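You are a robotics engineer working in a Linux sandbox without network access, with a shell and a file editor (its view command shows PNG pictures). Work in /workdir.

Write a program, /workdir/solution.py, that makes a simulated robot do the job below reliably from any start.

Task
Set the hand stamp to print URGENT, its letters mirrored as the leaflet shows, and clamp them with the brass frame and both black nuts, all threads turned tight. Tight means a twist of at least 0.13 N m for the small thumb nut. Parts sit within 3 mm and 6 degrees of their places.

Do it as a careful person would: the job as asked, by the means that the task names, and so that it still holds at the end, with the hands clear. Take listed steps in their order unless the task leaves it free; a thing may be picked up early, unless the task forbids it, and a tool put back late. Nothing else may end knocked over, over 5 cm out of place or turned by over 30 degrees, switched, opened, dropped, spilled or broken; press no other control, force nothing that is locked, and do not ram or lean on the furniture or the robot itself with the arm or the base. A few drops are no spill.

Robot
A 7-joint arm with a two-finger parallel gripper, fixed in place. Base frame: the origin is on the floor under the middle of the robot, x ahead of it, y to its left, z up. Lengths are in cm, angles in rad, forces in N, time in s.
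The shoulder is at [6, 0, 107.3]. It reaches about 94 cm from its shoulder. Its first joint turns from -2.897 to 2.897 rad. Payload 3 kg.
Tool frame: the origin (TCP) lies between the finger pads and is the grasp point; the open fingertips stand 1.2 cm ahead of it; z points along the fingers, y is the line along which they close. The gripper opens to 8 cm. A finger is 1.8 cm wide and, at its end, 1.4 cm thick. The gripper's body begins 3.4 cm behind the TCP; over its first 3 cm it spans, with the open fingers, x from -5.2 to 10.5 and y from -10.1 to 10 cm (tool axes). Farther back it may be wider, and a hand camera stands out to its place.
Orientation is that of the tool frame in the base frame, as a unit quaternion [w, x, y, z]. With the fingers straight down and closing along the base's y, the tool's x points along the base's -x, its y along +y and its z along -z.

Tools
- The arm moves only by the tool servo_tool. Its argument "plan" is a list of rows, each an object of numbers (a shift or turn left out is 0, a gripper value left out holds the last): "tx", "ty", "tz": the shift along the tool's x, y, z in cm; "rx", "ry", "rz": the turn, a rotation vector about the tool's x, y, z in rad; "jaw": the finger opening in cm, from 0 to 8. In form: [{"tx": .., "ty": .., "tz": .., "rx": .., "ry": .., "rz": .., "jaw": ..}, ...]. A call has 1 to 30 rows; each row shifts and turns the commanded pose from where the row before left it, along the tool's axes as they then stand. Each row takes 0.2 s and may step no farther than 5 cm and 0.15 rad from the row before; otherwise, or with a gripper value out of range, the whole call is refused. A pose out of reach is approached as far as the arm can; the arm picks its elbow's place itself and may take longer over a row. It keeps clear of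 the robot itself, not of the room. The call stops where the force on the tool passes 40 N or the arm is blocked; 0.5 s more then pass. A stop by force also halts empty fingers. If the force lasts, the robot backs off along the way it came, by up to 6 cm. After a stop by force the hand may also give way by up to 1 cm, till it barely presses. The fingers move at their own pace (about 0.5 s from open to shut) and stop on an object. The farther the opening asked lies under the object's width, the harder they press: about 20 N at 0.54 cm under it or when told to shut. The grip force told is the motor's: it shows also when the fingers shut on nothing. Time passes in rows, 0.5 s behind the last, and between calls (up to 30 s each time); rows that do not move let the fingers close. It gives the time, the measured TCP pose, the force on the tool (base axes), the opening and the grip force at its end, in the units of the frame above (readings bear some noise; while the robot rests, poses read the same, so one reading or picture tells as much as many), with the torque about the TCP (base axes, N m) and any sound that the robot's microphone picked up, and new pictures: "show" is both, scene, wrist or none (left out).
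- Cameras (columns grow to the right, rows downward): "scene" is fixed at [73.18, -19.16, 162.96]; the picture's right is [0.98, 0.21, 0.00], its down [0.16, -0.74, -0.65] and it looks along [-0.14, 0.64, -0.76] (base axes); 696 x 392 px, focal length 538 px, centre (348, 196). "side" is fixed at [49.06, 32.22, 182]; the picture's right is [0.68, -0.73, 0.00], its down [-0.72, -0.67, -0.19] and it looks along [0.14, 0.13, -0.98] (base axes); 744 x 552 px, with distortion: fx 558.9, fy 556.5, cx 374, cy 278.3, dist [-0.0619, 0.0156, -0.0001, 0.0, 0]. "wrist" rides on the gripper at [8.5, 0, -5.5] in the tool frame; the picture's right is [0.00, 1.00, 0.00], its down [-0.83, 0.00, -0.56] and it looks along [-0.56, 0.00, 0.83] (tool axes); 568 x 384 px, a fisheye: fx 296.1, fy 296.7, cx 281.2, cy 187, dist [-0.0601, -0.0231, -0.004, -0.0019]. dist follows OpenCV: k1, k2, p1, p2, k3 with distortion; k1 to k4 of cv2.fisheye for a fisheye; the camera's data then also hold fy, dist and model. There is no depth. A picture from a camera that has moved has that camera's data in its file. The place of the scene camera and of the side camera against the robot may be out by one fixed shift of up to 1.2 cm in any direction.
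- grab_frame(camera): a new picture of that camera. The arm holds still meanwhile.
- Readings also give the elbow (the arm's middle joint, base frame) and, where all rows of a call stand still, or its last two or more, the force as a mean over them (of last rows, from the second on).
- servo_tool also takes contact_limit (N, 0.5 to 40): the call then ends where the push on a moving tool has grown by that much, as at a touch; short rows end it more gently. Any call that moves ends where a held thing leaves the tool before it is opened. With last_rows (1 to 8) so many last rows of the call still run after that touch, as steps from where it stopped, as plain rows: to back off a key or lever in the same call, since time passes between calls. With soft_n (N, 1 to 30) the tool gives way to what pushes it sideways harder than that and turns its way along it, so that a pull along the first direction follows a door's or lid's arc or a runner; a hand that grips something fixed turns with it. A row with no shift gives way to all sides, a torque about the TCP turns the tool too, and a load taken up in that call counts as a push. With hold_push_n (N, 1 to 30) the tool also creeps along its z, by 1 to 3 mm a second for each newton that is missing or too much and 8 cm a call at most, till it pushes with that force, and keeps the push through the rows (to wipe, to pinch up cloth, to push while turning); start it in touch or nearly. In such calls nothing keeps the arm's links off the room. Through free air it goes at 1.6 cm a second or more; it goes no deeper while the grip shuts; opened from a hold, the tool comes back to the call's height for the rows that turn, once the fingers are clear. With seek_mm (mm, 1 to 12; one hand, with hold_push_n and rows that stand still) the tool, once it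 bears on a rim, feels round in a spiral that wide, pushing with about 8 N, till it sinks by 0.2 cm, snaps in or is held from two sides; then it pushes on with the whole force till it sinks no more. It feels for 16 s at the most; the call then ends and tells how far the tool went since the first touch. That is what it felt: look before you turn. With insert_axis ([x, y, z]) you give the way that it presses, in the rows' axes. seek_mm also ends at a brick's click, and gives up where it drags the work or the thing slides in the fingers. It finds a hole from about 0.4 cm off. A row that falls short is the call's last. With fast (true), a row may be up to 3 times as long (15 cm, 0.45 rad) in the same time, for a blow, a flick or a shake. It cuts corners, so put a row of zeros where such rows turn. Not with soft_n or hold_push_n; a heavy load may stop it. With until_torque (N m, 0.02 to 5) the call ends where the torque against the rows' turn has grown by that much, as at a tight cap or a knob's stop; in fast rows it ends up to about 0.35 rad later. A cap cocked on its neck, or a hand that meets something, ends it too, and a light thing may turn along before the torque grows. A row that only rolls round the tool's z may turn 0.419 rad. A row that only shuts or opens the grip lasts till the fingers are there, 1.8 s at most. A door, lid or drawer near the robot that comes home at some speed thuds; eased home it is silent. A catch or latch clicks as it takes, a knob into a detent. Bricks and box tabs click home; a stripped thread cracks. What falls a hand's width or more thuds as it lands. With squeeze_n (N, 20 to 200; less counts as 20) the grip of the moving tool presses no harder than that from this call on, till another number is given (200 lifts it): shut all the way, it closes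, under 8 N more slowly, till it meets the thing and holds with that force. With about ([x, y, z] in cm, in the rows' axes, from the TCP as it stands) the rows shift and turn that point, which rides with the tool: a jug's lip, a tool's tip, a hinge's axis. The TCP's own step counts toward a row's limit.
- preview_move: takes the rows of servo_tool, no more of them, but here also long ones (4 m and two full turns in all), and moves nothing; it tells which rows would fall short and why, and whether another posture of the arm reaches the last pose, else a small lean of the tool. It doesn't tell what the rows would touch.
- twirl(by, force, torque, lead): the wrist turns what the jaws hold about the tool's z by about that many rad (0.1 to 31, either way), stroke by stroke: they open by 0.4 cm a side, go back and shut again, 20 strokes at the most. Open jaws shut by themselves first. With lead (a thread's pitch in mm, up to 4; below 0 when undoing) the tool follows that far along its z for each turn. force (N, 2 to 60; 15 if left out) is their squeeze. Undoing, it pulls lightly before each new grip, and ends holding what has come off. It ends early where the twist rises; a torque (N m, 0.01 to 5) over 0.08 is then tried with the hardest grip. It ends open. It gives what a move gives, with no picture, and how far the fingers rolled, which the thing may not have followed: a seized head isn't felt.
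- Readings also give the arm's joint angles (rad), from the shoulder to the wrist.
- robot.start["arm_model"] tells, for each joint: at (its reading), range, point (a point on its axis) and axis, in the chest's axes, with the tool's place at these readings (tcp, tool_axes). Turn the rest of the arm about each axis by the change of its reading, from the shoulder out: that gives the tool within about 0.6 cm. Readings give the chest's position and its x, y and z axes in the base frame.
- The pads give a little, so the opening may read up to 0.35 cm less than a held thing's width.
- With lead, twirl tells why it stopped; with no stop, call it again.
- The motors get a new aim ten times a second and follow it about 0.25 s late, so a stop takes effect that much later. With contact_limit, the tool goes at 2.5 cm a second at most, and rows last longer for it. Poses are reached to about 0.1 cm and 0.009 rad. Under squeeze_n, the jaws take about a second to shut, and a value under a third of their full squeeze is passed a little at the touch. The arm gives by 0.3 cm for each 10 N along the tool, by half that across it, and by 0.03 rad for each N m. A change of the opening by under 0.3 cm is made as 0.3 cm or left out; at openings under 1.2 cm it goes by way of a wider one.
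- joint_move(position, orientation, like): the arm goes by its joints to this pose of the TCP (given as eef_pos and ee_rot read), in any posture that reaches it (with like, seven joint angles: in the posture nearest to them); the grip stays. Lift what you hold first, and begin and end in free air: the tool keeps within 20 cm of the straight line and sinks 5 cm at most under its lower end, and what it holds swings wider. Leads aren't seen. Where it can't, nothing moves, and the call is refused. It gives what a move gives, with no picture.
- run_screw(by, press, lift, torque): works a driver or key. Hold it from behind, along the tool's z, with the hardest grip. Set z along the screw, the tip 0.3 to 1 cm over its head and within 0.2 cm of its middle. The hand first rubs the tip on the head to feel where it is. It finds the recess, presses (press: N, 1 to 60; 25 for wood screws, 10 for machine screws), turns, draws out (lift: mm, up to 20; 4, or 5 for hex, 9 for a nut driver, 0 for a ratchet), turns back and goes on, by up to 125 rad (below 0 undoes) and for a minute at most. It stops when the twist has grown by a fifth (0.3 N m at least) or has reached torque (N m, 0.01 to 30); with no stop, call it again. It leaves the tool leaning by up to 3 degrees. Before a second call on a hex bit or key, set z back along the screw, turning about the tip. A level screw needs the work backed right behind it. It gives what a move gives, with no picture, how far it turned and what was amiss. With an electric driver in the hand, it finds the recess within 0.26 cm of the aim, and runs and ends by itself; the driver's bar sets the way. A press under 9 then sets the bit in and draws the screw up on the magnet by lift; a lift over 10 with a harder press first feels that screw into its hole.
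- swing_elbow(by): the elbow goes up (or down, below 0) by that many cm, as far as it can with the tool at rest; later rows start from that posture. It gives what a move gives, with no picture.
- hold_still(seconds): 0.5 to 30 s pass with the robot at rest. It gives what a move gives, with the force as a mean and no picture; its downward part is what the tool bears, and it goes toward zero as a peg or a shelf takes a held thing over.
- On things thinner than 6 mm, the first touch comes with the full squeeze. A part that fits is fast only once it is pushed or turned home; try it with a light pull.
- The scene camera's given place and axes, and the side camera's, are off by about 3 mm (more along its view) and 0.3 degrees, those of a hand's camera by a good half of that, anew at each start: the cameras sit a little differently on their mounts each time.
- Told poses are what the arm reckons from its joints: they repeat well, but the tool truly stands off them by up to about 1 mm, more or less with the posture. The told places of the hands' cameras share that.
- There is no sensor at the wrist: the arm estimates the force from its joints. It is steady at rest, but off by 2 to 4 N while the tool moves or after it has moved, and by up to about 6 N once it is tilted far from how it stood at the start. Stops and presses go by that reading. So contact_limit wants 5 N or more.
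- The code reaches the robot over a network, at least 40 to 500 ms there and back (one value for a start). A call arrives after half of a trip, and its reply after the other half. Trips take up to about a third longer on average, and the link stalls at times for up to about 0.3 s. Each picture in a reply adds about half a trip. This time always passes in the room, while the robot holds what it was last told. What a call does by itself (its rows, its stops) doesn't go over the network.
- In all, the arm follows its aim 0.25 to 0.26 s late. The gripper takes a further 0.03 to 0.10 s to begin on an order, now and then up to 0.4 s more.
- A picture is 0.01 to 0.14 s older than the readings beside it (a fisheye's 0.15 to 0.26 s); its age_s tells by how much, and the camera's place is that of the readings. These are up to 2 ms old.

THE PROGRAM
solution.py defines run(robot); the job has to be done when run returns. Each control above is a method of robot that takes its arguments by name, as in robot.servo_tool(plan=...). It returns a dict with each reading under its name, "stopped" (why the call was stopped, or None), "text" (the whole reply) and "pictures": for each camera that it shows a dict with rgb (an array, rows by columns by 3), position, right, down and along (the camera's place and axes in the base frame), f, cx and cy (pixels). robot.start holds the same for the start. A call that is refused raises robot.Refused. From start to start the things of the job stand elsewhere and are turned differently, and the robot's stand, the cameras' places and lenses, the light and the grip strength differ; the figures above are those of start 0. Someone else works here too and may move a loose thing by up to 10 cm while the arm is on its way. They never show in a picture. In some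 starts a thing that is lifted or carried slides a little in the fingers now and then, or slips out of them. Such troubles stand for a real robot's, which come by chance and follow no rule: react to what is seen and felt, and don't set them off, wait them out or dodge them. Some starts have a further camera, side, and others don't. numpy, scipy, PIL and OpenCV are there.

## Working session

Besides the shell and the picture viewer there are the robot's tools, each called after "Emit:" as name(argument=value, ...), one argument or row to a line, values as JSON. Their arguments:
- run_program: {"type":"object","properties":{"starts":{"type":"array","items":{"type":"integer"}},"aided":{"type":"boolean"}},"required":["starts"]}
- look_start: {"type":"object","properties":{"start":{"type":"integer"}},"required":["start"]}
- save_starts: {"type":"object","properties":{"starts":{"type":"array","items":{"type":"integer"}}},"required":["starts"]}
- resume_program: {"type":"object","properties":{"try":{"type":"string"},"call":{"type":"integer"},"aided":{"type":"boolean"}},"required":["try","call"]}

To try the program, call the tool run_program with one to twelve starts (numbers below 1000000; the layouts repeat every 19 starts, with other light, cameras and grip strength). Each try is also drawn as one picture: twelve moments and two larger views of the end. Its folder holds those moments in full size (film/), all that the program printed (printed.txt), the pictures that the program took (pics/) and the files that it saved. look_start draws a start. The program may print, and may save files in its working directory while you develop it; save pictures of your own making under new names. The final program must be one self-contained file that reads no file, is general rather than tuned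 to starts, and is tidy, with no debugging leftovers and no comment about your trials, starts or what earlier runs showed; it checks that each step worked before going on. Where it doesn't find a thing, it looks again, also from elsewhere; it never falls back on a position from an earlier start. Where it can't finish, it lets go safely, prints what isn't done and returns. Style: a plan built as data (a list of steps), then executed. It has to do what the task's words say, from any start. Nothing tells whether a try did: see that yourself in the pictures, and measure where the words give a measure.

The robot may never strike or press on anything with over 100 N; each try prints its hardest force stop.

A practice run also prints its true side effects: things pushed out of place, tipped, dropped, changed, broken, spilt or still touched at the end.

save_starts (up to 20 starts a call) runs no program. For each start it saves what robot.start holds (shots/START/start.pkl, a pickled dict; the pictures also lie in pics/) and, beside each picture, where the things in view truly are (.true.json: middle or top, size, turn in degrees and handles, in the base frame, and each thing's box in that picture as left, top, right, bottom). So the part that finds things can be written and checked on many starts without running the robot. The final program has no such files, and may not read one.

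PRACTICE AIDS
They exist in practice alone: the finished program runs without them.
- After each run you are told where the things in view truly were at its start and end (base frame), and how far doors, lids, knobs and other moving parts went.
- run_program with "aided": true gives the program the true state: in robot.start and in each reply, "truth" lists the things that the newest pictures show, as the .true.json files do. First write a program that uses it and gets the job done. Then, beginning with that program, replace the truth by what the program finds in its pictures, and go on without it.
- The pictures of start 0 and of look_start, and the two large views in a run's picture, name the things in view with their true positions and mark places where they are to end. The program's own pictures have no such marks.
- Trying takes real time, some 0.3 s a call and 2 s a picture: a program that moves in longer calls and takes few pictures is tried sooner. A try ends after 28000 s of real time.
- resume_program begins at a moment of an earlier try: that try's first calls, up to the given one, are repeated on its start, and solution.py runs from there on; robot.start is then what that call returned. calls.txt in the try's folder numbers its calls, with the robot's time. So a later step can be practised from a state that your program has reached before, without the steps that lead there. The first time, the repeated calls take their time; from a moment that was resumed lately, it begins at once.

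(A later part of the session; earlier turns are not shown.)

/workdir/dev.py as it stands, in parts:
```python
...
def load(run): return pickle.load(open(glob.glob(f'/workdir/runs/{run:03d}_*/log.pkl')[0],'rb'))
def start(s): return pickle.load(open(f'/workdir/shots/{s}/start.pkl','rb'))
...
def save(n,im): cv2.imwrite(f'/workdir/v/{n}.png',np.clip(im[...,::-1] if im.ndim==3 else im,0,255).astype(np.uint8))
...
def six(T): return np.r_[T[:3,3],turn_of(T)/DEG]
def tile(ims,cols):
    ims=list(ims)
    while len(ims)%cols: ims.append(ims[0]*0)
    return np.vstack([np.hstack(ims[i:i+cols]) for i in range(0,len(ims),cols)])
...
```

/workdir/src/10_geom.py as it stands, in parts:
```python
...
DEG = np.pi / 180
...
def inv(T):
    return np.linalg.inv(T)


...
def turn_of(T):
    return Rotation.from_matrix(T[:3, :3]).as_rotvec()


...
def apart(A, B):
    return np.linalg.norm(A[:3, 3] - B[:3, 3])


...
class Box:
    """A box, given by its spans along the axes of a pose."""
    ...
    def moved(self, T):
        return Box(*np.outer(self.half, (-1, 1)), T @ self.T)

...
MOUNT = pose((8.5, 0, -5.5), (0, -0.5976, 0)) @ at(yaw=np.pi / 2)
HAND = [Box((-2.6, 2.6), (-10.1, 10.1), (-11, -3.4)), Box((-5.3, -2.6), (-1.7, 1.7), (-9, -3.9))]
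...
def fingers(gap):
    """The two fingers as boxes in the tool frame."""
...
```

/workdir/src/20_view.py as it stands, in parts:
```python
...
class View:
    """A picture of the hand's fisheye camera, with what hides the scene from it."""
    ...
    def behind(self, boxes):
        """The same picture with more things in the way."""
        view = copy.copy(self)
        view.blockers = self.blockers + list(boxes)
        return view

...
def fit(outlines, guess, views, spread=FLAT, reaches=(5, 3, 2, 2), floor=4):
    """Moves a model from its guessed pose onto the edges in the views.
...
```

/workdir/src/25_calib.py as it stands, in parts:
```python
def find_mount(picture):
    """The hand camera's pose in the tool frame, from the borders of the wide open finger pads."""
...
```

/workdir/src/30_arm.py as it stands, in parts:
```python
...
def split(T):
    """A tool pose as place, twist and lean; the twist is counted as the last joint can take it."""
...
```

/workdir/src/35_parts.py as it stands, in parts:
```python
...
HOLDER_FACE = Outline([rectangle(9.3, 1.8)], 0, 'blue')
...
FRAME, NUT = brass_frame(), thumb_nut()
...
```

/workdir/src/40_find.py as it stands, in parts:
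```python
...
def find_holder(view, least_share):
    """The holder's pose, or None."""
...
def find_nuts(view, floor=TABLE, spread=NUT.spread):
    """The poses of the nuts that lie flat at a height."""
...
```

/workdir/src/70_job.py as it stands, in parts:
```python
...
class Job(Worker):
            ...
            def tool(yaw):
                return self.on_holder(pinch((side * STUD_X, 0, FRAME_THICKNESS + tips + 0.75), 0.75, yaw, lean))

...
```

View /tmp/a.png

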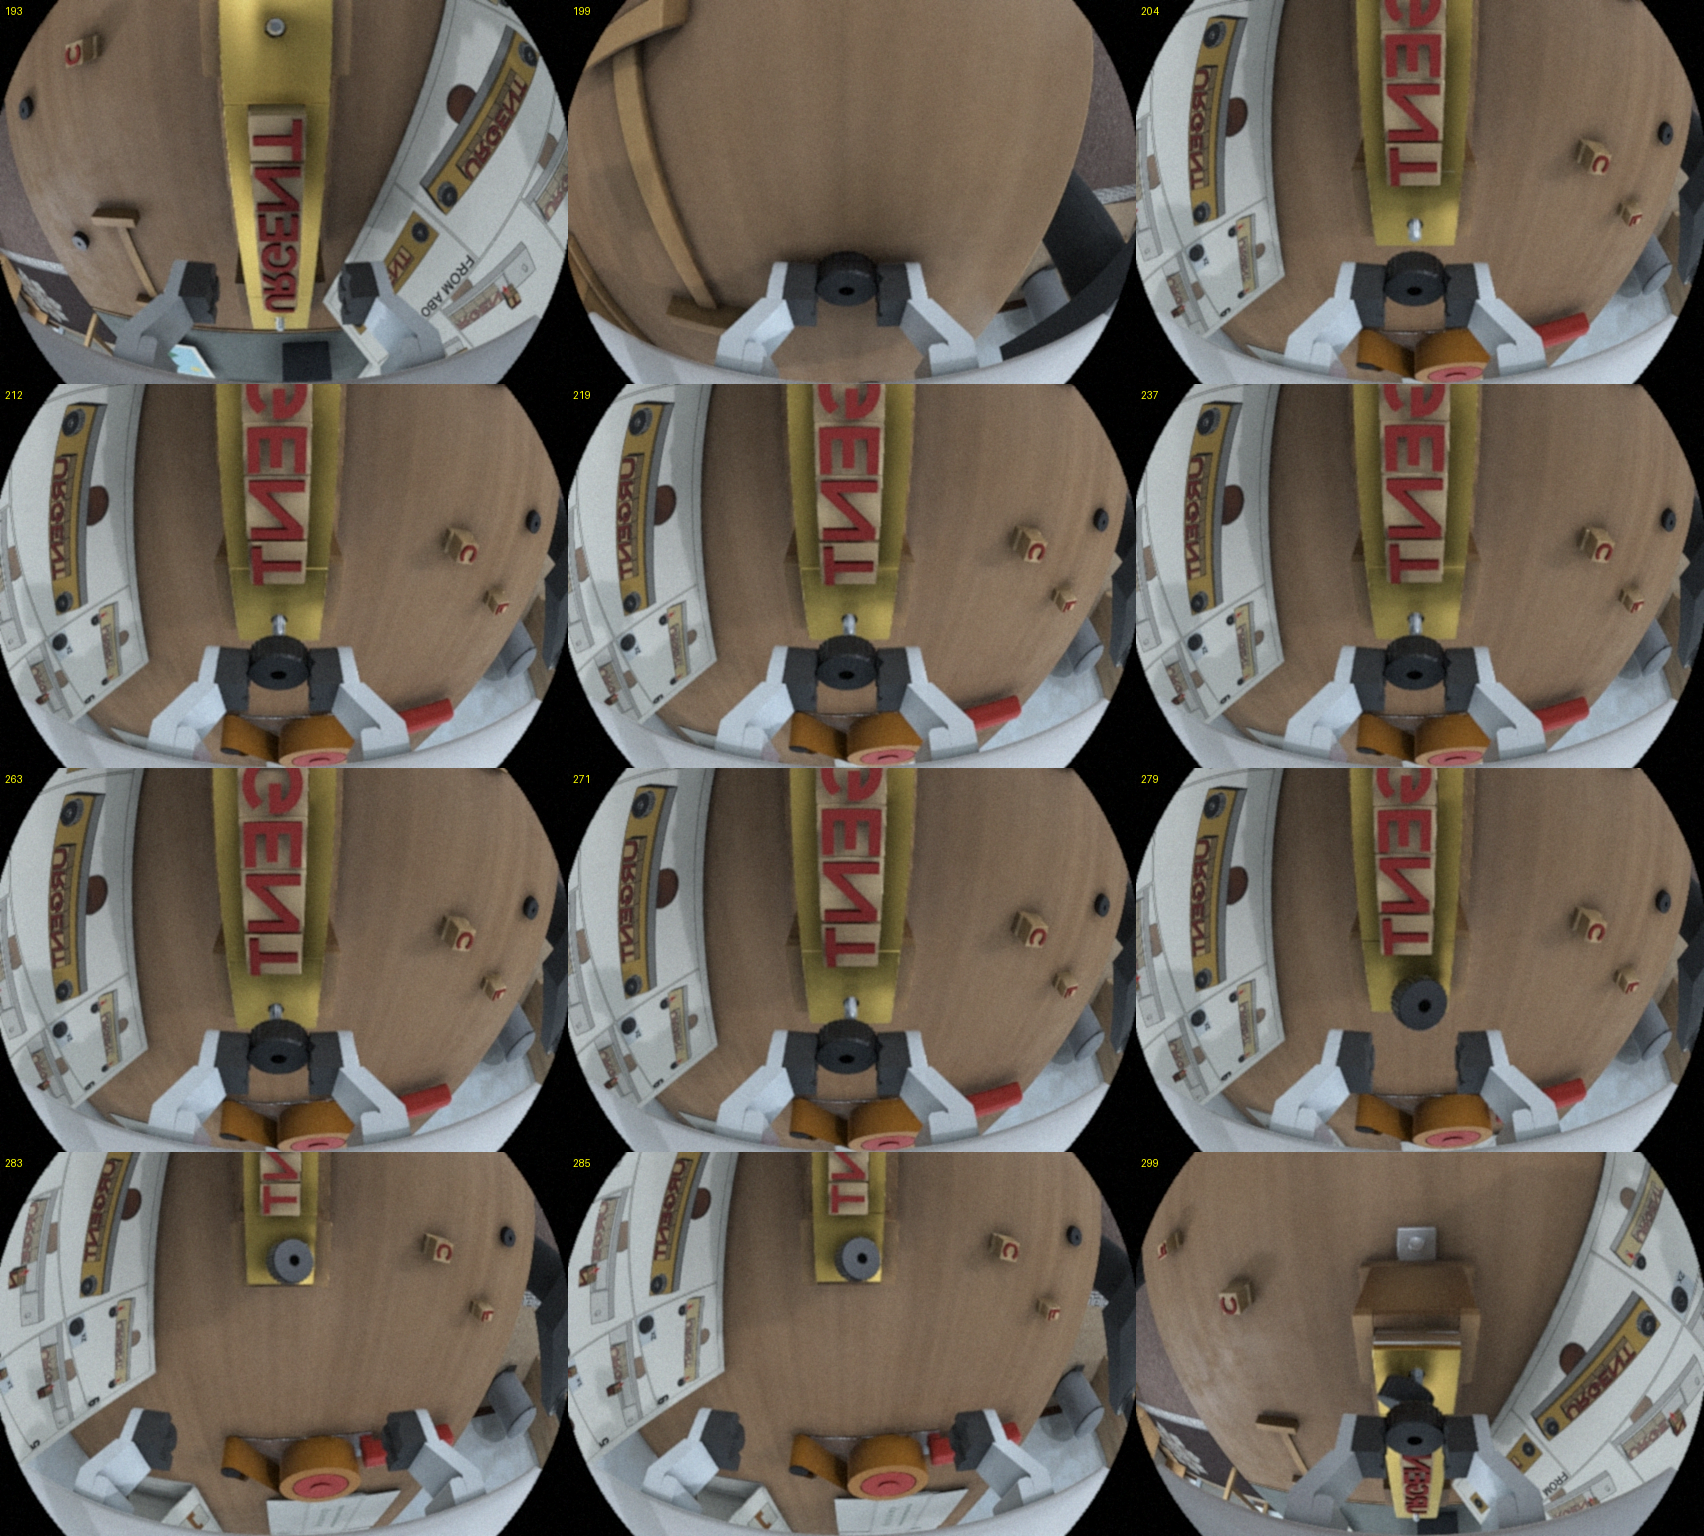

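```bash
cd /workdir; cat src/20_view.py | sed -n 1,198p; cat src/25_calib.py; cat src/30_arm.py; cat dev.py
```

```text
# ---------------------------------------------------------------- pictures

TONES = {
    'grey': lambda r, g, b: (r + g + b) / 3,
    'blue': lambda r, g, b: b,
    'red': lambda r, g, b: 200 * (r - g) / (r + g + 10),
    'brass': lambda r, g, b: 400 * (g - 0.6 * r - 0.4 * b) / (r + g + 10),
    'pale': lambda r, g, b: 200 * (3 * g - 2.2 * r - 0.8 * b) / (r + g + 10),
    'wood': lambda r, g, b: 200 * (r - b) / (r + b + 40),
    'warm': lambda r, g, b: 2 * r - b,
}


class View:
    """A picture of the hand's fisheye camera, with what hides the scene from it."""

    def __init__(self, picture, eye, blockers=()):
        self.rgb = picture['rgb'].astype(np.float32)
        self.focal = np.array([picture['f'], picture['fy']])
        self.centre = np.array([picture['cx'], picture['cy']])
        self.lens = np.r_[picture['dist'][::-1], 1]
        self.eye = eye
        self.place = eye[:3, 3]
        self.blockers = list(blockers)
        self.tones = {}

    def behind(self, boxes):
        """The same picture with more things in the way."""
        view = copy.copy(self)
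        view.blockers = self.blockers + list(boxes)
        return view

    def tone(self, name):
        if name not in self.tones:
            self.tones[name] = TONES[name](*np.moveaxis(self.rgb, 2, 0))
        return self.tones[name]

    def over_table(self, name):
        """A tone, counted from the level that it has on the table's wood."""
        wood = self.tone('wood')[::4, ::4]
        low, high = np.percentile(wood, (65, 85))
        return self.tone(name) - np.median(self.tone(name)[::4, ::4][(wood >= low) & (wood <= high)])

    def project(self, points):
        q = (points - self.place) @ self.eye[:3, :3]
        r = np.hypot(q[..., 0], q[..., 1]) + 1e-9
        angle = np.minimum(np.arctan2(r, q[..., 2]), 1.3)
        return self.centre + self.focal * q[..., :2] * (angle * np.polyval(self.lens, angle ** 2) / r)[..., None]

    def on_plane(self, pixels, z):
        """Where the pixels' rays meet the level plane at height z."""
        q = (np.asarray(pixels, float) - self.centre) / self.focal
        r = np.linalg.norm(q, axis=-1, keepdims=True) + 1e-9
        angle = r
        for _ in range(8):
            angle = r / np.polyval(self.lens, np.minimum(angle, 1.3) ** 2)
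        rays = np.concatenate([q / r * np.sin(angle), np.cos(angle)], -1) @ self.eye[:3, :3].T
        return self.place + rays * (z - self.place[2]) / np.minimum(rays[..., 2:], -0.05)

    def sees(self, points, margin=4):
        uv = self.project(points)
        seen = (uv > margin).all(-1) & (uv < np.array(self.rgb.shape[1::-1]) - margin).all(-1)
        seen &= np.linalg.norm(uv - self.centre, axis=-1) < 280 - margin
        for box in self.blockers:
            seen &= ~box.hides(self.place, points)
        return seen

    def sample(self, tone, uv):
        return ndimage.map_coordinates(self.tone(tone), [uv[..., 1], uv[..., 0]], order=1, mode='nearest')


def grid(T, half_x, half_y, step):
    """Points on the xy plane of a pose; rows run along its y."""
    x, y = (np.arange(-round(h / step), round(h / step) + 1) * step for h in (half_x, half_y))
    x, y = np.meshgrid(x, y)
    return put(T, np.stack([x, y, 0 * x], -1))


class Outline:
    """Edges of a flat face that stands out in one tone, anticlockwise round it.

    With a wall, the face is the top of a prism that shows in the same tone all over."""

    def __init__(self, loops, z, tone, sign=1, wall=0.0, step=0.25, trim=0.15):
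        self.loops = [np.array(loop, float) for loop in loops]
        self.z, self.tone, self.sign, self.wall = z, tone, sign, wall
        points, along = [], []
        for loop in self.loops:
            for a, b in zip(loop, np.roll(loop, -1, 0)):
                length = np.linalg.norm(b - a)
                count = int(max(length - 2 * trim, 0) / step) + 1
                for s in length / 2 + (np.arange(count) - (count - 1) / 2) * step:
                    points.append([*(a + (b - a) * s / length), z])
                    along.append([*(b - a) / length, 0])
        self.points, self.along = np.array(points), np.array(along)
        self.out = np.cross(self.along, [0, 0, 1])
        self.mask = np.zeros((400, 400), np.uint8)
        cv2.fillPoly(self.mask, [np.int32(np.round(loop * 100 + 200)) for loop in self.loops], 1)

    def covers(self, points, eye):
        """Whether the prism is seen from the eye (own frame) in line with these points."""
        covered = np.zeros(points.shape[:-1], bool)
        for z in np.linspace(self.z - self.wall, self.z, 4):
            q = eye[:2] + (points - eye)[..., :2] * (z - eye[2]) / (points[..., 2:] - eye[2])
            q = np.clip(np.round(q * 100 + 200), 0, 399).astype(int)
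            covered |= self.mask[q[..., 1], q[..., 0]] > 0
        return covered

    def visible(self, eye):
        """The points of the silhouette, seen from the eye (own frame), and which of them count."""
        points = self.points.copy()
        if not self.wall:
            return points, np.full(len(points), eye[2] > self.z)
        points[((eye - points) * self.out).sum(1) > 0, 2] -= self.wall
        clear = ~self.covers(points + 0.03 * self.out, eye) & ~self.covers(points + 0.1 * self.out, eye)
        return points, clear & (eye[2] > self.z)


def rectangle(x, y):
    return [(-x, -y), (x, -y), (x, y), (-x, y)]


def circle(radius, x=0.0, count=16):
    """The polygon whose sides touch the circle."""
    a = np.arange(count) * 2 * np.pi / count
    return np.c_[np.cos(a), np.sin(a)] * radius / np.cos(np.pi / count) + (x, 0)


def find_edges(view, tone, sign, points, along, out, reach):
    """For each model point, the steepest fall of the tone across its edge, within reach pixels."""
    uv = view.project(points)
    tangent = view.project(points + 0.01 * along) - uv
    normal = tangent[:, ::-1] * [1, -1] / (np.linalg.norm(tangent, axis=1, keepdims=True) + 1e-12)
    normal *= np.sign(((view.project(points + 0.01 * out) - uv) * normal).sum(1, keepdims=True))
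    s = np.arange(-reach - 2, reach + 2.01, 0.25)
    slope = 4 * ndimage.gaussian_filter1d(view.sample(tone, uv[:, None] + s[:, None] * normal[:, None]), 3, order=1)
    slope = -sign * slope if sign else np.abs(slope)
    k = np.argmax((slope * (1 - 0.4 * (s / reach) ** 2))[:, 8:-8], 1) + 8
    i = np.arange(len(k))
    for _ in range(2):
        k = np.clip(k + np.argmax([slope[i, k - 1], slope[i, k] + 1e-6, slope[i, k + 1]], 0) - 1, 7, len(s) - 8)
    a, b, c = slope[i, k - 1], slope[i, k], slope[i, k + 1]
    offset = s[k] + 0.25 * np.clip((a - c) / (2 * (a - 2 * b + c) - 1e-9), -1, 1)
    return uv + offset[:, None] * normal, normal, np.where((b >= a) & (b >= c), b, 0)


def solve(residuals, spread, start=None, rounds=4):
    """Robust least squares on pixel residuals, with each unknown held near 0 by its spread."""
    spread = np.asarray(spread, float)
    free = np.flatnonzero(spread)
    x = np.zeros(len(spread)) if start is None else start.copy()
    r = residuals(x)
    J = np.array([(residuals(x + 1e-4 * np.eye(len(x))[k]) - r) / 1e-4 for k in free]).T
    for _ in range(rounds):
        weight = 1 / (1 + (r / max(0.3, 1.5 * np.median(np.abs(r)))) ** 2)
        prior = 1 / spread[free] ** 2
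        step = np.linalg.solve((J.T * weight) @ J + np.diag(prior), -(J.T * weight) @ r - prior * x[free])
        x[free] += step
        r = r + J @ step
    return x, r


FLAT = (1, 1, 0, 0, 0, 0.3)
FREE = (1, 1, 0.5, 0.2, 0.2, 0.3)


def fit(outlines, guess, views, spread=FLAT, reaches=(5, 3, 2, 2), floor=4):
    """Moves a model from its guessed pose onto the edges in the views.

    The spread tells how far each of its own six axes may give. Returns the pose and the share of
    the visible edge points that agree with it."""
    x, share = np.zeros(7), 0.0
    T = guess
    for reach in reaches:
        found, expected = [], 0
        for view, line in itertools.product(views, outlines):
            points, ok = line.visible(put(inv(T), view.place))
            ok = ok & view.sees(put(T, points))
            if not ok.any():
                continue
            expected += ok.sum()
            uv, normal, strength = find_edges(view, line.tone, line.sign, put(T, points[ok]),
                                              line.along[ok] @ T[:3, :3].T, line.out[ok] @ T[:3, :3].T, reach)
            good = strength > floor
            found.append((view, points[ok][good], uv[good], normal[good]))
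        if sum(len(f[1]) for f in found) < 10:
            return T, 0.0

        def residuals(x):
            moved = guess @ pose(x[:3], x[3:6])
            return np.concatenate([((v.project(put(moved, p)) - uv) * n).sum(1) for v, p, uv, n in found]) + x[6]

        x, r = solve(residuals, (*spread, 0.3), x)
        T = guess @ pose(x[:3], x[3:6])
        share = (np.abs(r) < 0.8).sum() / expected
    return T, share


def find_mount(picture):
    """The hand camera's pose in the tool frame, from the borders of the wide open finger pads."""
    points, along, out = [], [], []
    for side, s in itertools.product((-1, 1), np.linspace(-0.6, 0.6, 12)):
        points += [(0.95, side * (4.885 - 0.017 * s), 0.3 + s), (s, side * 4.74, -0.645)]
        along += [(0, 0, 1), (1, 0, 0)]
        out += [(0, side, 0)] * 2
    points, along, out = (np.array(a, float) for a in (points, along, out))

    def view(x):
        return View(picture, pose(x[:3]) @ MOUNT @ pose(turn=x[3:]))

    x = np.zeros(6)
    for reach in (14, 8, 3, 2):
        uv, normal, strength = find_edges(view(x), 'grey', -1, points, along, out, reach)
        good = strength > 4
        if good.sum() < 30:
            return None
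        x, r = solve(lambda x: ((view(x).project(points) - uv) * normal).sum(1)[good], [1] * 3 + [0.003] * 3, x)
    return view(x).eye if np.percentile(np.abs(r), 80) < 0.7 else None


# ---------------------------------------------------------------- the arm

SHOULDER = np.array([6.0, 0.0, 107.3])


def bearing(point):
    return np.arctan2(point[1] - SHOULDER[1], point[0] - SHOULDER[0])


def stretch(T):
    """How far from the shoulder the wrist has to be for a tool pose."""
    flange = put(T, (0, 0, -20.7)) - SHOULDER
    along = flange @ T[:3, 2]
    return np.hypot(along, np.sqrt(flange @ flange - along ** 2) - 8.8)


def split(T):
    """A tool pose as place, twist and lean; the twist is counted as the last joint can take it."""
    R = (T @ DOWN)[:3, :3]
    axis = np.cross([0, 0, 1], R[2])
    lean = -axis / (np.linalg.norm(axis) + 1e-12) * np.arccos(np.clip(R[2, 2], -1, 1))
    twist = yaw_of(T @ DOWN @ pose(turn=-lean))
    middle = bearing(T[:3, 3]) + 45 * DEG
    return np.r_[T[:3, 3], middle + wrap(twist - middle), lean[:2]]


def join(v):
    return at(*v[:4]) @ pose(turn=(v[4], v[5], 0)) @ DOWN


def twist_of(T):
    return split(T)[3]


def within_reach(T):
    return stretch(T) < 70.6 and abs(twist_of(T) - bearing(T[:3, 3]) - 45 * DEG) < 157 * DEG


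def between(A, B, step=4.0, turn=0.13):
    """Tool poses from A (left out) to B, a row apart."""
    a, b = split(A), split(B)
    n = max(np.linalg.norm((b - a)[:3]) / step, np.linalg.norm((b - a)[3:]) * 1.1 / turn)
    return [join(a + (b - a) * s) for s in np.linspace(0, 1, int(n) + 2)[1:]]


def rows_through(start, steps):
    """The rows for a list of tool poses and finger openings, and the pose at their end."""
    rows = []
    for step in steps:
        if np.isscalar(step):
            rows.append({'jaw': float(step)})
        else:
            D = inv(start) @ step
            values = np.r_[D[:3, 3], turn_of(D)].round(6).tolist()
            rows.append(dict(zip(('tx', 'ty', 'tz', 'rx', 'ry', 'rz'), values)))
            start = step
    return rows, start


class Arm:
    """Moves the tool to poses in the base frame and keeps the newest readings."""

    def __init__(self, robot):
        self.robot = robot
        self.first = self.note(robot.start)
        self.aim = self.pose

    def note(self, reply):
        self.reply = reply
        self.pose = pose(reply['eef_pos'], Rotation.from_quat(np.roll(reply['ee_rot'], -1)).as_rotvec())
        self.gap = reply['finger_gap']
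        return reply

    def follow(self, steps, jaw=None, **options):
        """Runs through tool poses and finger openings; tells whether it got to the end."""
        for first in range(0, len(steps), 30):
            rows, end = rows_through(self.aim, steps[first:first + 30])
            if jaw is not None:
                rows[0]['jaw'], jaw = float(jaw), None
            reply = self.note(self.robot.servo_tool(plan=rows, **options))
            if reply['stopped'] or 'out of reach' in reply['text']:
                self.aim = self.pose
                return False
            self.aim = end
        return True

    def move(self, *poses, step=4.0, **options):
        """Goes through the poses in straight lines, pausing at each."""
        path = []
        for A, B in zip((self.aim, *poses), poses):
            path += between(A, B, step) + [B]
        return self.follow(path, **options)

    def settle(self, T, **options):
        """Goes to a pose and corrects the aim until the tool reads it closely."""
        arrived = self.move(T, **options)
        for _ in range(3):
            miss = inv(self.pose) @ T
            off = np.linalg.norm(miss[:3, 3])
            if not arrived or off > 0.35 or (off < 0.04 and np.linalg.norm(turn_of(miss)) < 0.005):
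                break
            arrived = self.move(self.aim @ miss, **options)
        return arrived

    def is_cramped(self):
        """Whether the wrist has swung over to the side on which it can hardly bend."""
        joints = self.reply['joint angles']
        return abs(joints[4]) > 1.6 and joints[5] < 0.2

    def swing_to(self, point):
        """Goes to a point by the joints, in a posture like the first; tells whether there was a way."""
        try:
            self.note(self.robot.joint_move(position=point.tolist(), orientation=self.first['ee_rot'],
                                            like=self.first['joint angles']))
        except self.robot.Refused:
            return False
        self.aim = self.pose
        return True

    def take_up_drift(self):
        """Relative rows add up small errors: draws the reckoned aim toward the measured pose."""
        self.aim = join((split(self.aim) + split(self.pose)) / 2)

    def jaws(self, *openings):
        self.follow([*openings, self.aim, self.aim])

    def picture(self):
        self.follow([self.aim], show='wrist')
        self.take_up_drift()
        return self.reply['pictures']['wrist']

    def reaches(self, *poses):
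        path = []
        for A, B in zip((self.aim, *poses), poses):
            path += between(A, B, 25, 0.9)
        return 'fall short' not in self.robot.preview_move(plan=rows_through(self.aim, path)[0])['text']
import pickle,glob,sys
exec(''.join(open(f).read() for f in sorted(glob.glob('/workdir/src/[0-9]*.py'))))
np.set_printoptions(precision=3,suppress=True,linewidth=170,sign=' ',floatmode='fixed')
def load(run): return pickle.load(open(glob.glob(f'/workdir/runs/{run:03d}_*/log.pkl')[0],'rb'))
def start(s): return pickle.load(open(f'/workdir/shots/{s}/start.pkl','rb'))
def tool(r): return pose(r['eef_pos'], Rotation.from_quat(np.roll(r['ee_rot'], -1)).as_rotvec())
def view(r,mount=MOUNT):
    T=tool(r); return View(r['pictures']['wrist'],T@mount,[b.moved(T) for b in fingers(r['finger_gap'])+HAND[:1]])
def save(n,im): cv2.imwrite(f'/workdir/v/{n}.png',np.clip(im[...,::-1] if im.ndim==3 else im,0,255).astype(np.uint8))
def ortho(v,T,hx,hy,st):
    uv=v.project(grid(T,hx,hy,st))[::-1].astype(np.float32); return cv2.remap(v.rgb,uv[...,0],uv[...,1],cv2.INTER_CUBIC)
def six(T): return np.r_[T[:3,3],turn_of(T)/DEG]
def tile(ims,cols):
    ims=list(ims)
    while len(ims)%cols: ims.append(ims[0]*0)
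    return np.vstack([np.hstack(ims[i:i+cols]) for i in range(0,len(ims),cols)])
def logs(run): return {int(p.split('start')[1].split('/')[0]):pickle.load(open(p,'rb')) for p in sorted(glob.glob(f'/workdir/runs/{run:03d}_*/log.pkl'))}
def truth(L):
    o={}
    for t,r in L:
        for th in r.get('truth',[]):
            if 'yaw' in th and 'centre' in th: o[th['name']+(str(round(th['centre'][0]))if 'nut' in th['name'] else '')]=at(*th['centre'],th['yaw']*DEG)
    return o
```

```bash
cd /workdir; cat > /tmp/d417.py <<'E'
from dev import *
import json
from PIL import Image
def pic(n,run='090_start417'):
    p=f'runs/{run}/pics/{n:03d}_wrist'
    j=json.load(open(p+'.json')); j['rgb']=np.array(Image.open(p+'.png').convert('RGB')); return j
def eye(j):
    E=np.eye(4); E[:3,:3]=Rotation.from_matrix(np.array([j['right'],j['down'],j['along']]).T).as_matrix(); E[:3,3]=j['position']; return E
j0=pic(0); print({k:v for k,v in j0.items() if k!='rgb'})
M=find_mount(j0); print('mount vs nominal',six(inv(MOUNT)@M))
T0=eye(j0)@inv(MOUNT); print(six(T0))
E
PYTHONPATH=. python3 /tmp/d417.py; ls shots | tr '\n' ' '
```

```text
0 1 10 11 12 13 14 15 16 17 18 2 3 4 5 6 7 8 9 Traceback (most recent call last):
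  File "/tmp/d417.py", line 1, in <module>
    from dev import *
  File "/workdir/dev.py", line 2, in <module>
    exec(''.join(open(f).read() for f in sorted(glob.glob('/workdir/src/[0-9]*.py'))))
    ~~~~^^^^^^^^^^^^^^^^^^^^^^^^^^^^^^^^^^^^^^^^^^^^^^^^^^^^^^^^^^^^^^^^^^^^^^^^^^^^^^
  File "<string>", line 12, in <module>
ModuleNotFoundError: No module named 'cv2'
```

Emit:
save_starts(
  starts=[417],
)

```text
shots/417: start.pkl, pics/000_scene.true.json, pics/000_wrist.true.json, pics/000_side.true.json
```

```bash
cd /workdir; echo $PYTHONPATH; cp /tmp/d417.py d417.py; python3 d417.py; python3 - <<'E'
import pickle,json
s=pickle.load(open('/workdir/shots/417/start.pkl','rb')); print(s['eef_pos'],s['ee_rot'])
for t in json.load(open('/workdir/shots/417/pics/000_scene.true.json')): print({k:v for k,v in t.items() if k!='box'} if isinstance(t,dict) else t)
E
```

```text
{'position': [37.11, 4.37, 113.82], 'right': [0.0033, 1.0, 0.0018], 'down': [0.8288, -0.0037, 0.5595], 'along': [0.5594, -0.0004, -0.8288], 'f': 296.1, 'cx': 281.2, 'cy': 187.0, 'fy': 296.7, 'dist': [-0.0601, -0.0231, -0.004, -0.0019], 'model': 'fisheye', 'age_s': 0.213}
mount vs nominal [ 0.106  0.132  0.076 -0.001  0.001 -0.007]
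[  45.589    4.352  108.287   -0.296 -179.780   -0.160]
[45.64, 4.44, 108.29] [-0.001, 0.002, 1.0, 0.002]
time_s
things
```

```bash
cd /workdir; cat >> d417.py <<'E'
s=start(417); told=inv(tool(s))@eye(j0)
def V(n,gap=2.1):
    j=pic(n); T=eye(j)@inv(told); return View(j,T@M,[b.moved(T) for b in fingers(gap)+HAND[:1]]),T
tr=json.load(open('shots/417/pics/000_scene.true.json'))
for t in tr['things']: print({k:v for k,v in t.items() if k not in('box',)})
v,_=V(6,8); H0=find_holder(v,0.8); print('holder',six(H0))
H=H0
for n in (35,45,61,74,88,101,113,126,138,150,162,170,182):
    v,T=V(n); F,sh=fit([HOLDER_FACE],H,[v],(0.2,0.2,0,0,0,0.01),(6,3,2,2)); H=F if sh>0.4 else H; print(n,'holder',six(inv(H0)@F),round(sh,2))
for n in (193,204,212,219,224,229,237,244,251,258,263,271,279,283,285,288):
    v,T=V(n)
    F,sh=fit(FRAME.outlines,H0,[v.behind([Box((-5.3,5.3),(-.9,.9),(0,1.6),H0)])],(0.15,0.15,0,0,0,0.008),(6,3,2,2))
    g=NUT.grips[1]; held=inv(g.tool)
    N,s2=fit(NUT.outlines,T@held,[v],(0.3,0.3,0.3,0.04,0.04,0),(14,8,4,2,2))
    print(n,'frame',six(inv(H0)@F)[[0,1,5]],round(sh,2),'tool',(inv(H0)@T)[:3,3],'nut in tool',(inv(T)@N)[:3,3],round(s2,2), 'nut', (inv(H0)@N)[:3,3])
E
python3 d417.py
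```

```text
{'position': [37.11, 4.37, 113.82], 'right': [0.0033, 1.0, 0.0018], 'down': [0.8288, -0.0037, 0.5595], 'along': [0.5594, -0.0004, -0.8288], 'f': 296.1, 'cx': 281.2, 'cy': 187.0, 'fy': 296.7, 'dist': [-0.0601, -0.0231, -0.004, -0.0019], 'model': 'fisheye', 'age_s': 0.213}
mount vs nominal [ 0.106  0.132  0.076 -0.001  0.001 -0.007]
[  45.589    4.352  108.287   -0.296 -179.780   -0.160]
{'name': 'letter u block', 'centre': [44.3, 43.5, 75.2], 'size': [1.8, 2.4, 2.4], 'yaw': 71.0, 'tilt': 0, 'foot_top_z': [74.0, 76.4]}
{'name': 'letter r block', 'centre': [57.2, 28.0, 75.2], 'size': [1.7, 2.4, 2.4], 'yaw': 54.0, 'tilt': 0, 'foot_top_z': [74.0, 76.4]}
{'name': 'letter g block', 'centre': [31.7, 28.2, 75.2], 'size': [1.9, 2.4, 2.4], 'yaw': -161.0, 'tilt': 0, 'foot_top_z': [74.0, 76.4]}
{'name': 'letter e block', 'centre': [51.5, 11.2, 75.2], 'size': [1.5, 2.4, 2.4], 'yaw': 27.0, 'tilt': 0, 'foot_top_z': [74.0, 76.4]}
{'name': 'letter n block', 'centre': [31.6, 42.8, 75.2], 'size': [2.0, 2.4, 2.4], 'yaw': -130.0, 'tilt': 0, 'foot_top_z': [74.0, 76.4]}
{'name': 'letter t block', 'centre': [63.1, 24.6, 75.2], 'size': [1.6, 2.4, 2.4], 'yaw': -31.0, 'tilt': 0, 'foot_top_z': [74.0, 76.4]}
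{'name': 'brass frame', 'centre': [57.4, 20.0, 75.6], 'size': [18.6, 3.6, 0.4], 'yaw': -45.0, 'tilt': 0, 'foot_top_z': [75.4, 75.8]}
{'name': 'small thumb nut', 'centre': [50.7, 17.2, 74.5], 'size': [2.2, 2.1, 1.0], 'yaw': -165.0, 'tilt': 0, 'foot_top_z': [74.0, 75.0]}
{'name': 'small thumb nut', 'centre': [38.3, 27.0, 74.5], 'size': [2.2, 2.1, 1.0], 'yaw': 21.0, 'tilt': 0, 'foot_top_z': [74.0, 75.0]}
{'name': 'frame rest', 'centre': [57.4, 20.0, 74.7], 'size': [14.0, 5.0, 1.4], 'yaw': -45.0, 'tilt': 0, 'foot_top_z': [74.0, 75.4]}
{'name': 'postcard', 'centre': [72.8, 0.7, 75.4], 'size': [14.8, 10.2, 0.1], 'yaw': -45.0, 'tilt': 0, 'foot_top_z': [75.4, 75.5]}
holder [ 58.489  39.564  82.200   0.000   0.000 -45.470]
35 holder [ 0.147  0.045  0.000  0.000  0.000  0.096] 0.92
45 holder [ 0.154  0.062  0.000  0.000  0.000  0.174] 0.93
61 holder [ 0.327  0.161  0.000  0.000  0.000 -0.002] 0.93
74 holder [ 0.035  0.128  0.000  0.000  0.000 -0.032] 0.98
88 holder [ 0.088 -0.066  0.000  0.000  0.000  0.025] 0.85
101 holder [ 0.076 -0.030  0.000  0.000  0.000 -0.025] 0.99
113 holder [ 0.117  0.128  0.000  0.000  0.000 -0.016] 0.83
126 holder [ 0.128  0.112  0.000  0.000  0.000 -0.009] 0.93
138 holder [ 0.128 -0.091  0.000  0.000  0.000  0.021] 0.87
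150 holder [ 0.096 -0.091  0.000  0.000  0.000  0.011] 0.99
162 holder [ 0.028 -0.040  0.000  0.000  0.000 -0.158] 0.68
170 holder [ 0.010 -0.050  0.000  0.000  0.000 -0.084] 0.66
182 holder [ 0.211  0.096  0.000  0.000  0.000 -0.183] 0.58
193 frame [ 0.113  0.122 -0.152] 0.47 tool [ 0.162  0.149  4.349] nut in tool [ 0.220  0.039  1.219] 0.15 nut [-0.067  0.195  3.132]
204 frame [ 0.203 -0.123 -0.019] 0.55 tool [-7.864 -0.082  4.267] nut in tool [-0.239 -0.010  1.639] 0.94 nut [-8.106 -0.089  2.628]
212 frame [ 0.215 -0.111  0.043] 0.45 tool [-7.613 -0.103  3.754] nut in tool [-0.245 -0.011  1.647] 0.94 nut [-7.884 -0.099  2.112]
219 frame [ 0.205 -0.110 -0.036] 0.6 tool [-7.602  0.025  3.752] nut in tool [-0.243 -0.012  1.646] 0.94 nut [-7.891  0.016  2.113]
224 frame [ 0.209 -0.140 -0.119] 0.61 tool [-7.719 -0.220  3.770] nut in tool [-0.241 -0.009  1.647] 1.0 nut [-8.007 -0.231  2.131]
229 frame [ 0.198 -0.118  0.036] 0.54 tool [-7.413 -0.092  3.716] nut in tool [-0.247 -0.008  1.647] 1.0 nut [-7.692 -0.101  2.074]
237 frame [ 0.202 -0.093 -0.054] 0.66 tool [-7.668 -0.027  3.765] nut in tool [-0.234 -0.008  1.640] 1.0 nut [-7.934 -0.037  2.129]
244 frame [ 0.224 -0.106  0.062] 0.51 tool [-7.496 -0.281  3.755] nut in tool [-0.250 -0.008  1.649] 0.97 nut [-7.778 -0.291  2.111]
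251 frame [ 0.017 -0.103 -0.064] 0.62 tool [-7.438  0.041  3.760] nut in tool [-0.242 -0.005  1.643] 0.94 nut [-7.713  0.025  2.122]
258 frame [ 0.202 -0.121 -0.003] 0.55 tool [-7.701 -0.127  3.794] nut in tool [-0.255 -0.007  1.654] 0.97 nut [-7.989 -0.141  2.146]
263 frame [ 0.210 -0.123 -0.116] 0.5 tool [-7.315 -0.198  3.760] nut in tool [-0.256 -0.009  1.656] 0.91 nut [-7.591 -0.208  2.108]
271 frame [ 0.121 -0.118 -0.127] 0.53 tool [-7.706  0.072  3.754] nut in tool [-0.261 -0.005  1.658] 0.97 nut [-7.993  0.067  2.100]
279 frame [ 0.195 -0.123  0.001] 0.49 tool [-7.567 -0.357  4.601] nut in tool [ 0.000 -0.000  1.480] 0.0 nut [-7.590 -0.365  3.121]
283 frame [ 0.149 -0.165 -0.039] 0.56 tool [-11.091  -0.053   9.487] nut in tool [-0.110 -0.169  1.712] 0.0 nut [-11.199   0.109   7.774]
285 frame [ 0.157 -0.159 -0.136] 0.52 tool [-11.091  -0.042   9.807] nut in tool [ 0.304  0.007  1.488] 0.21 nut [-10.785  -0.054   8.319]
288 frame [ 0.121 -0.210 -0.327] 0.56 tool [-11.130  -0.115   9.519] nut in tool [ 0.269 -0.056  1.557] 0.24 nut [-10.872  -0.067   7.960]
```

```bash
cd /workdir; cat > d2.py <<'E'
exec(open('d417.py').read().split("tr=json")[0])
def fit_held(v,T,guess):
    along = (0.05, 0.03, 0.3, 0.005, 0.04, 0.005)
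    spread = along if abs(guess[1, 1]) > 0.7 else np.array(along)[[1, 0, 2, 4, 3, 5]]
    X, share = fit(NUT.outlines, T @ guess, [v], spread, (14, 8, 4, 2, 2))
    return inv(T)@X, share
for a,b,later in ((196,199,(204,212,219,237,258,271)),(291,294,(299,303,310,318))):
    v,T=V(a,3.3); N=[X for _,X in find_nuts(v)]; N=min(N,key=lambda X:apart(X,T)); print(a,'nut on table',six(N), 'tool',six(T))
    v,T=V(b); print(b,'tool',six(T),'nut in tool',(inv(T)@N)[:3,3]); X,sh=fit(NUT.outlines,N,[v],NUT.spread); print('   refit on table',(inv(T)@X)[:3,3],sh)
    g=inv(NUT.grips[1].tool); g[:3,3]=(inv(T)@N)[:3,3]; g[1,3]=0
    L,sh=fit_held(v,T,g); print('   looked',six(inv(g)@L),L[:3,3],sh); held=g
    for n in later:
        v,T=V(n); now,sh=fit_held(v,T,L); held=now@inv(L)@held; L=now; print(n,'now',L[:3,3],round(sh,2),'held',held[:3,3],(turn_of(inv(g)@held)/DEG))
ims=[]
for n in (199,204,258,294,299,310):
    j=pic(n); ims.append(cv2.resize((j['rgb'][220:330,215:345]/255.)**0.6*255,None,fx=4,fy=4,interpolation=cv2.INTER_CUBIC))
save('a',tile(ims,3))
E
python3 d2.py | tail -n +4
```

```text
196 nut on table [ 50.552  17.069  74.000   0.000   0.000   0.000] tool [ 50.507  17.166  78.760 166.295 -68.729  -0.420]
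199 tool [ 50.610  17.107  75.489 165.839 -68.547  -0.596] nut in tool [-0.010  0.050  1.490]
   refit on table [-0.049 -0.002  1.489] 0.6571428571428571
   looked [-0.001  0.023 -0.004 -1.657  0.002 -0.000] [-0.033  0.001  1.494] 0.696969696969697
204 now [-0.062 -0.000  1.516] 0.94 held [-0.040 -0.002  1.511] [-1.193 -0.003  0.000]
212 now [-0.089 -0.007  1.543] 0.94 held [-0.066 -0.008  1.538] [-1.442 -0.001  0.000]
219 now [-0.111 -0.008  1.562] 0.91 held [-0.088 -0.009  1.557] [-1.374 -0.007  0.000]
237 now [-0.129 -0.005  1.574] 0.97 held [-0.107 -0.006  1.569] [-1.188 -0.019  0.001]
258 now [-0.148 -0.008  1.582] 0.91 held [-0.125 -0.009  1.577] [-0.992 -0.019  0.001]
271 now [-0.164 -0.005  1.597] 0.91 held [-0.142 -0.006  1.592] [-0.893 -0.030  0.001]
291 nut on table [ 38.317  27.004  74.000   0.000   0.000   0.000] tool [  38.201   26.906   78.732  -68.842 -166.218   -0.067]
294 tool [  38.250   26.964   75.604  -68.849 -166.219   -0.037] nut in tool [-0.021  0.076  1.603]
   refit on table [-0.064 -0.002  1.603] 0.696969696969697
   looked [ 0.001  0.010  0.004 -1.366  0.001 -0.000] [-0.031 -0.001  1.600] 0.6060606060606061
299 now [-0.049  0.003  1.618] 0.61 held [-0.039  0.004  1.622] [-0.586  0.003 -0.000]
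303 now [-0.075  0.004  1.644] 0.79 held [-0.065  0.005  1.648] [-1.724 -0.011  0.001]
310 now [-0.108  0.003  1.673] 0.73 held [-0.098  0.004  1.676] [-2.999 -0.012  0.000]
318 now [-0.127  0.002  1.692] 0.66 held [-0.117  0.003  1.696] [-3.052 -0.022  0.001]
```

View /workdir/v/a.png

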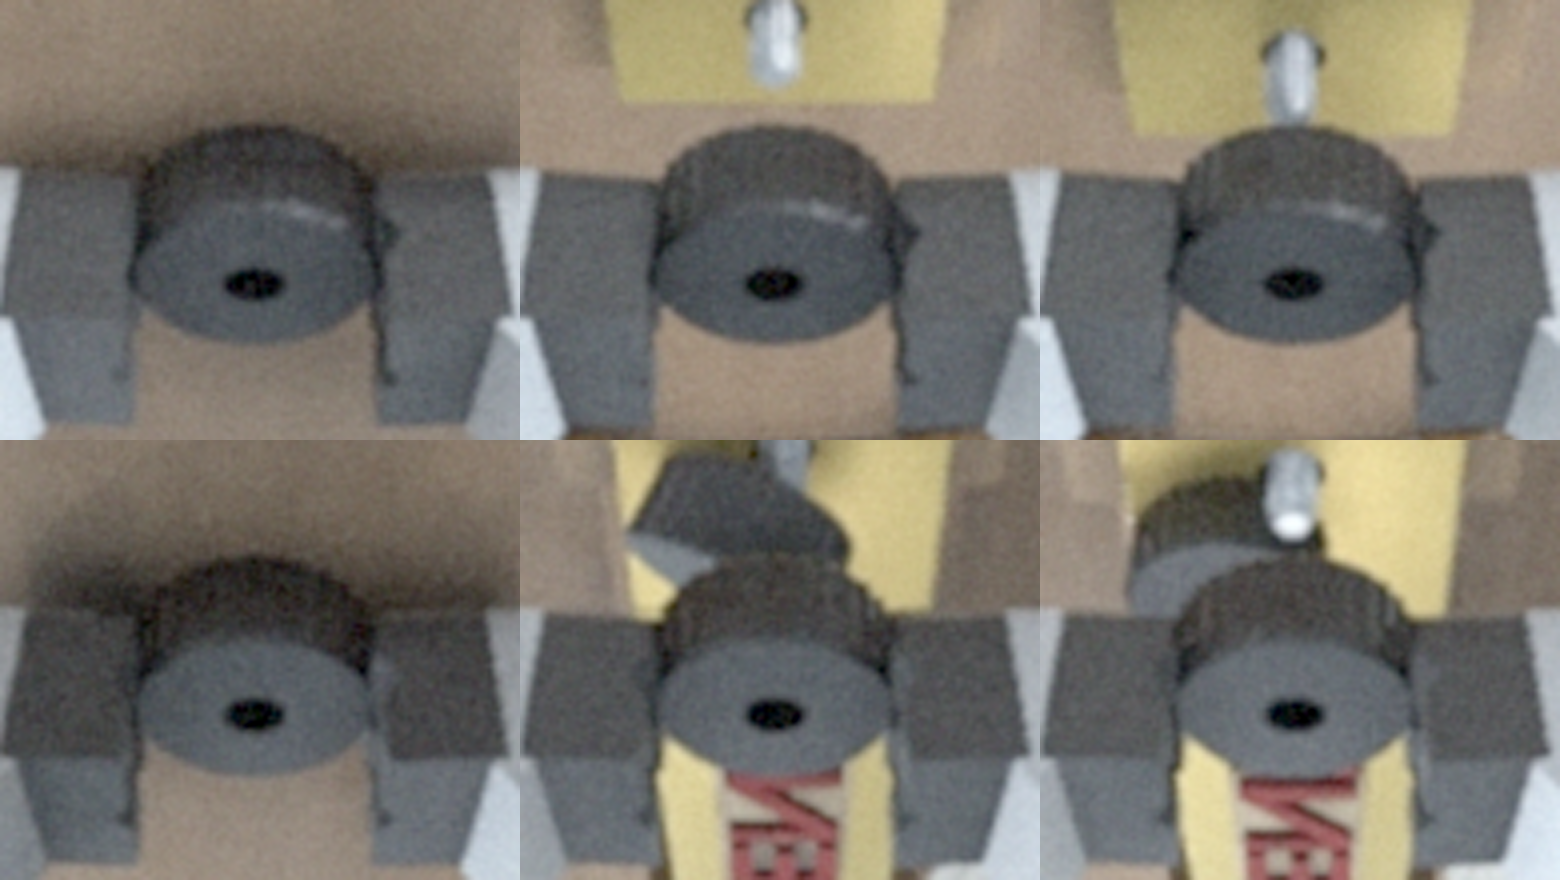

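```bash
cd /workdir; ls -d runs/*/ | sed 's/runs\///; s/_.*//' | sort | uniq -c | awk '$1>=6{printf "%s:%s ",$2,$1}'; echo; for r in $(ls -d runs/*/ev.pkl | sed 's/runs\///; s/_.*//' | sort | uniq -c | awk '$1>=6{print $2}'); do echo -n "$r "; done; echo; cat > d3.py <<'E'
from dev import *
for run in sys.argv[1:]:
    for p in sorted(glob.glob(f'runs/{run}_*/ev.pkl')):
        E=pickle.load(open(p,'rb')); o=[]
        for side in ('left','right'):
            ev=[e for e in E if e[2]==f'set on the {side} nut']
            n=sum(e[3]=='fit_held' for e in ev)
            ff=[(e[4][:2],e[5]) for e in ev if e[3]=='follow_frame']
            rel=[e[4][:3] for e in ev if e[3]=='release']
            fp=[(e[4][:3],e[5]) for e in ev if e[3]=='find_placed']
            o.append(f'{side} n{n-1} ff{ff[-1:] } rel{rel[-1:]}')
        print(p.split('/')[1],*o)
E
python3 d3.py 078 080 | cut -c1-200
```

```text
018:7 040:6 056:6 061:8 062:10 065:12 069:12 077:12 083:12 086:12 088:12 090:12 
040 056 061 065 069 077 086 
```

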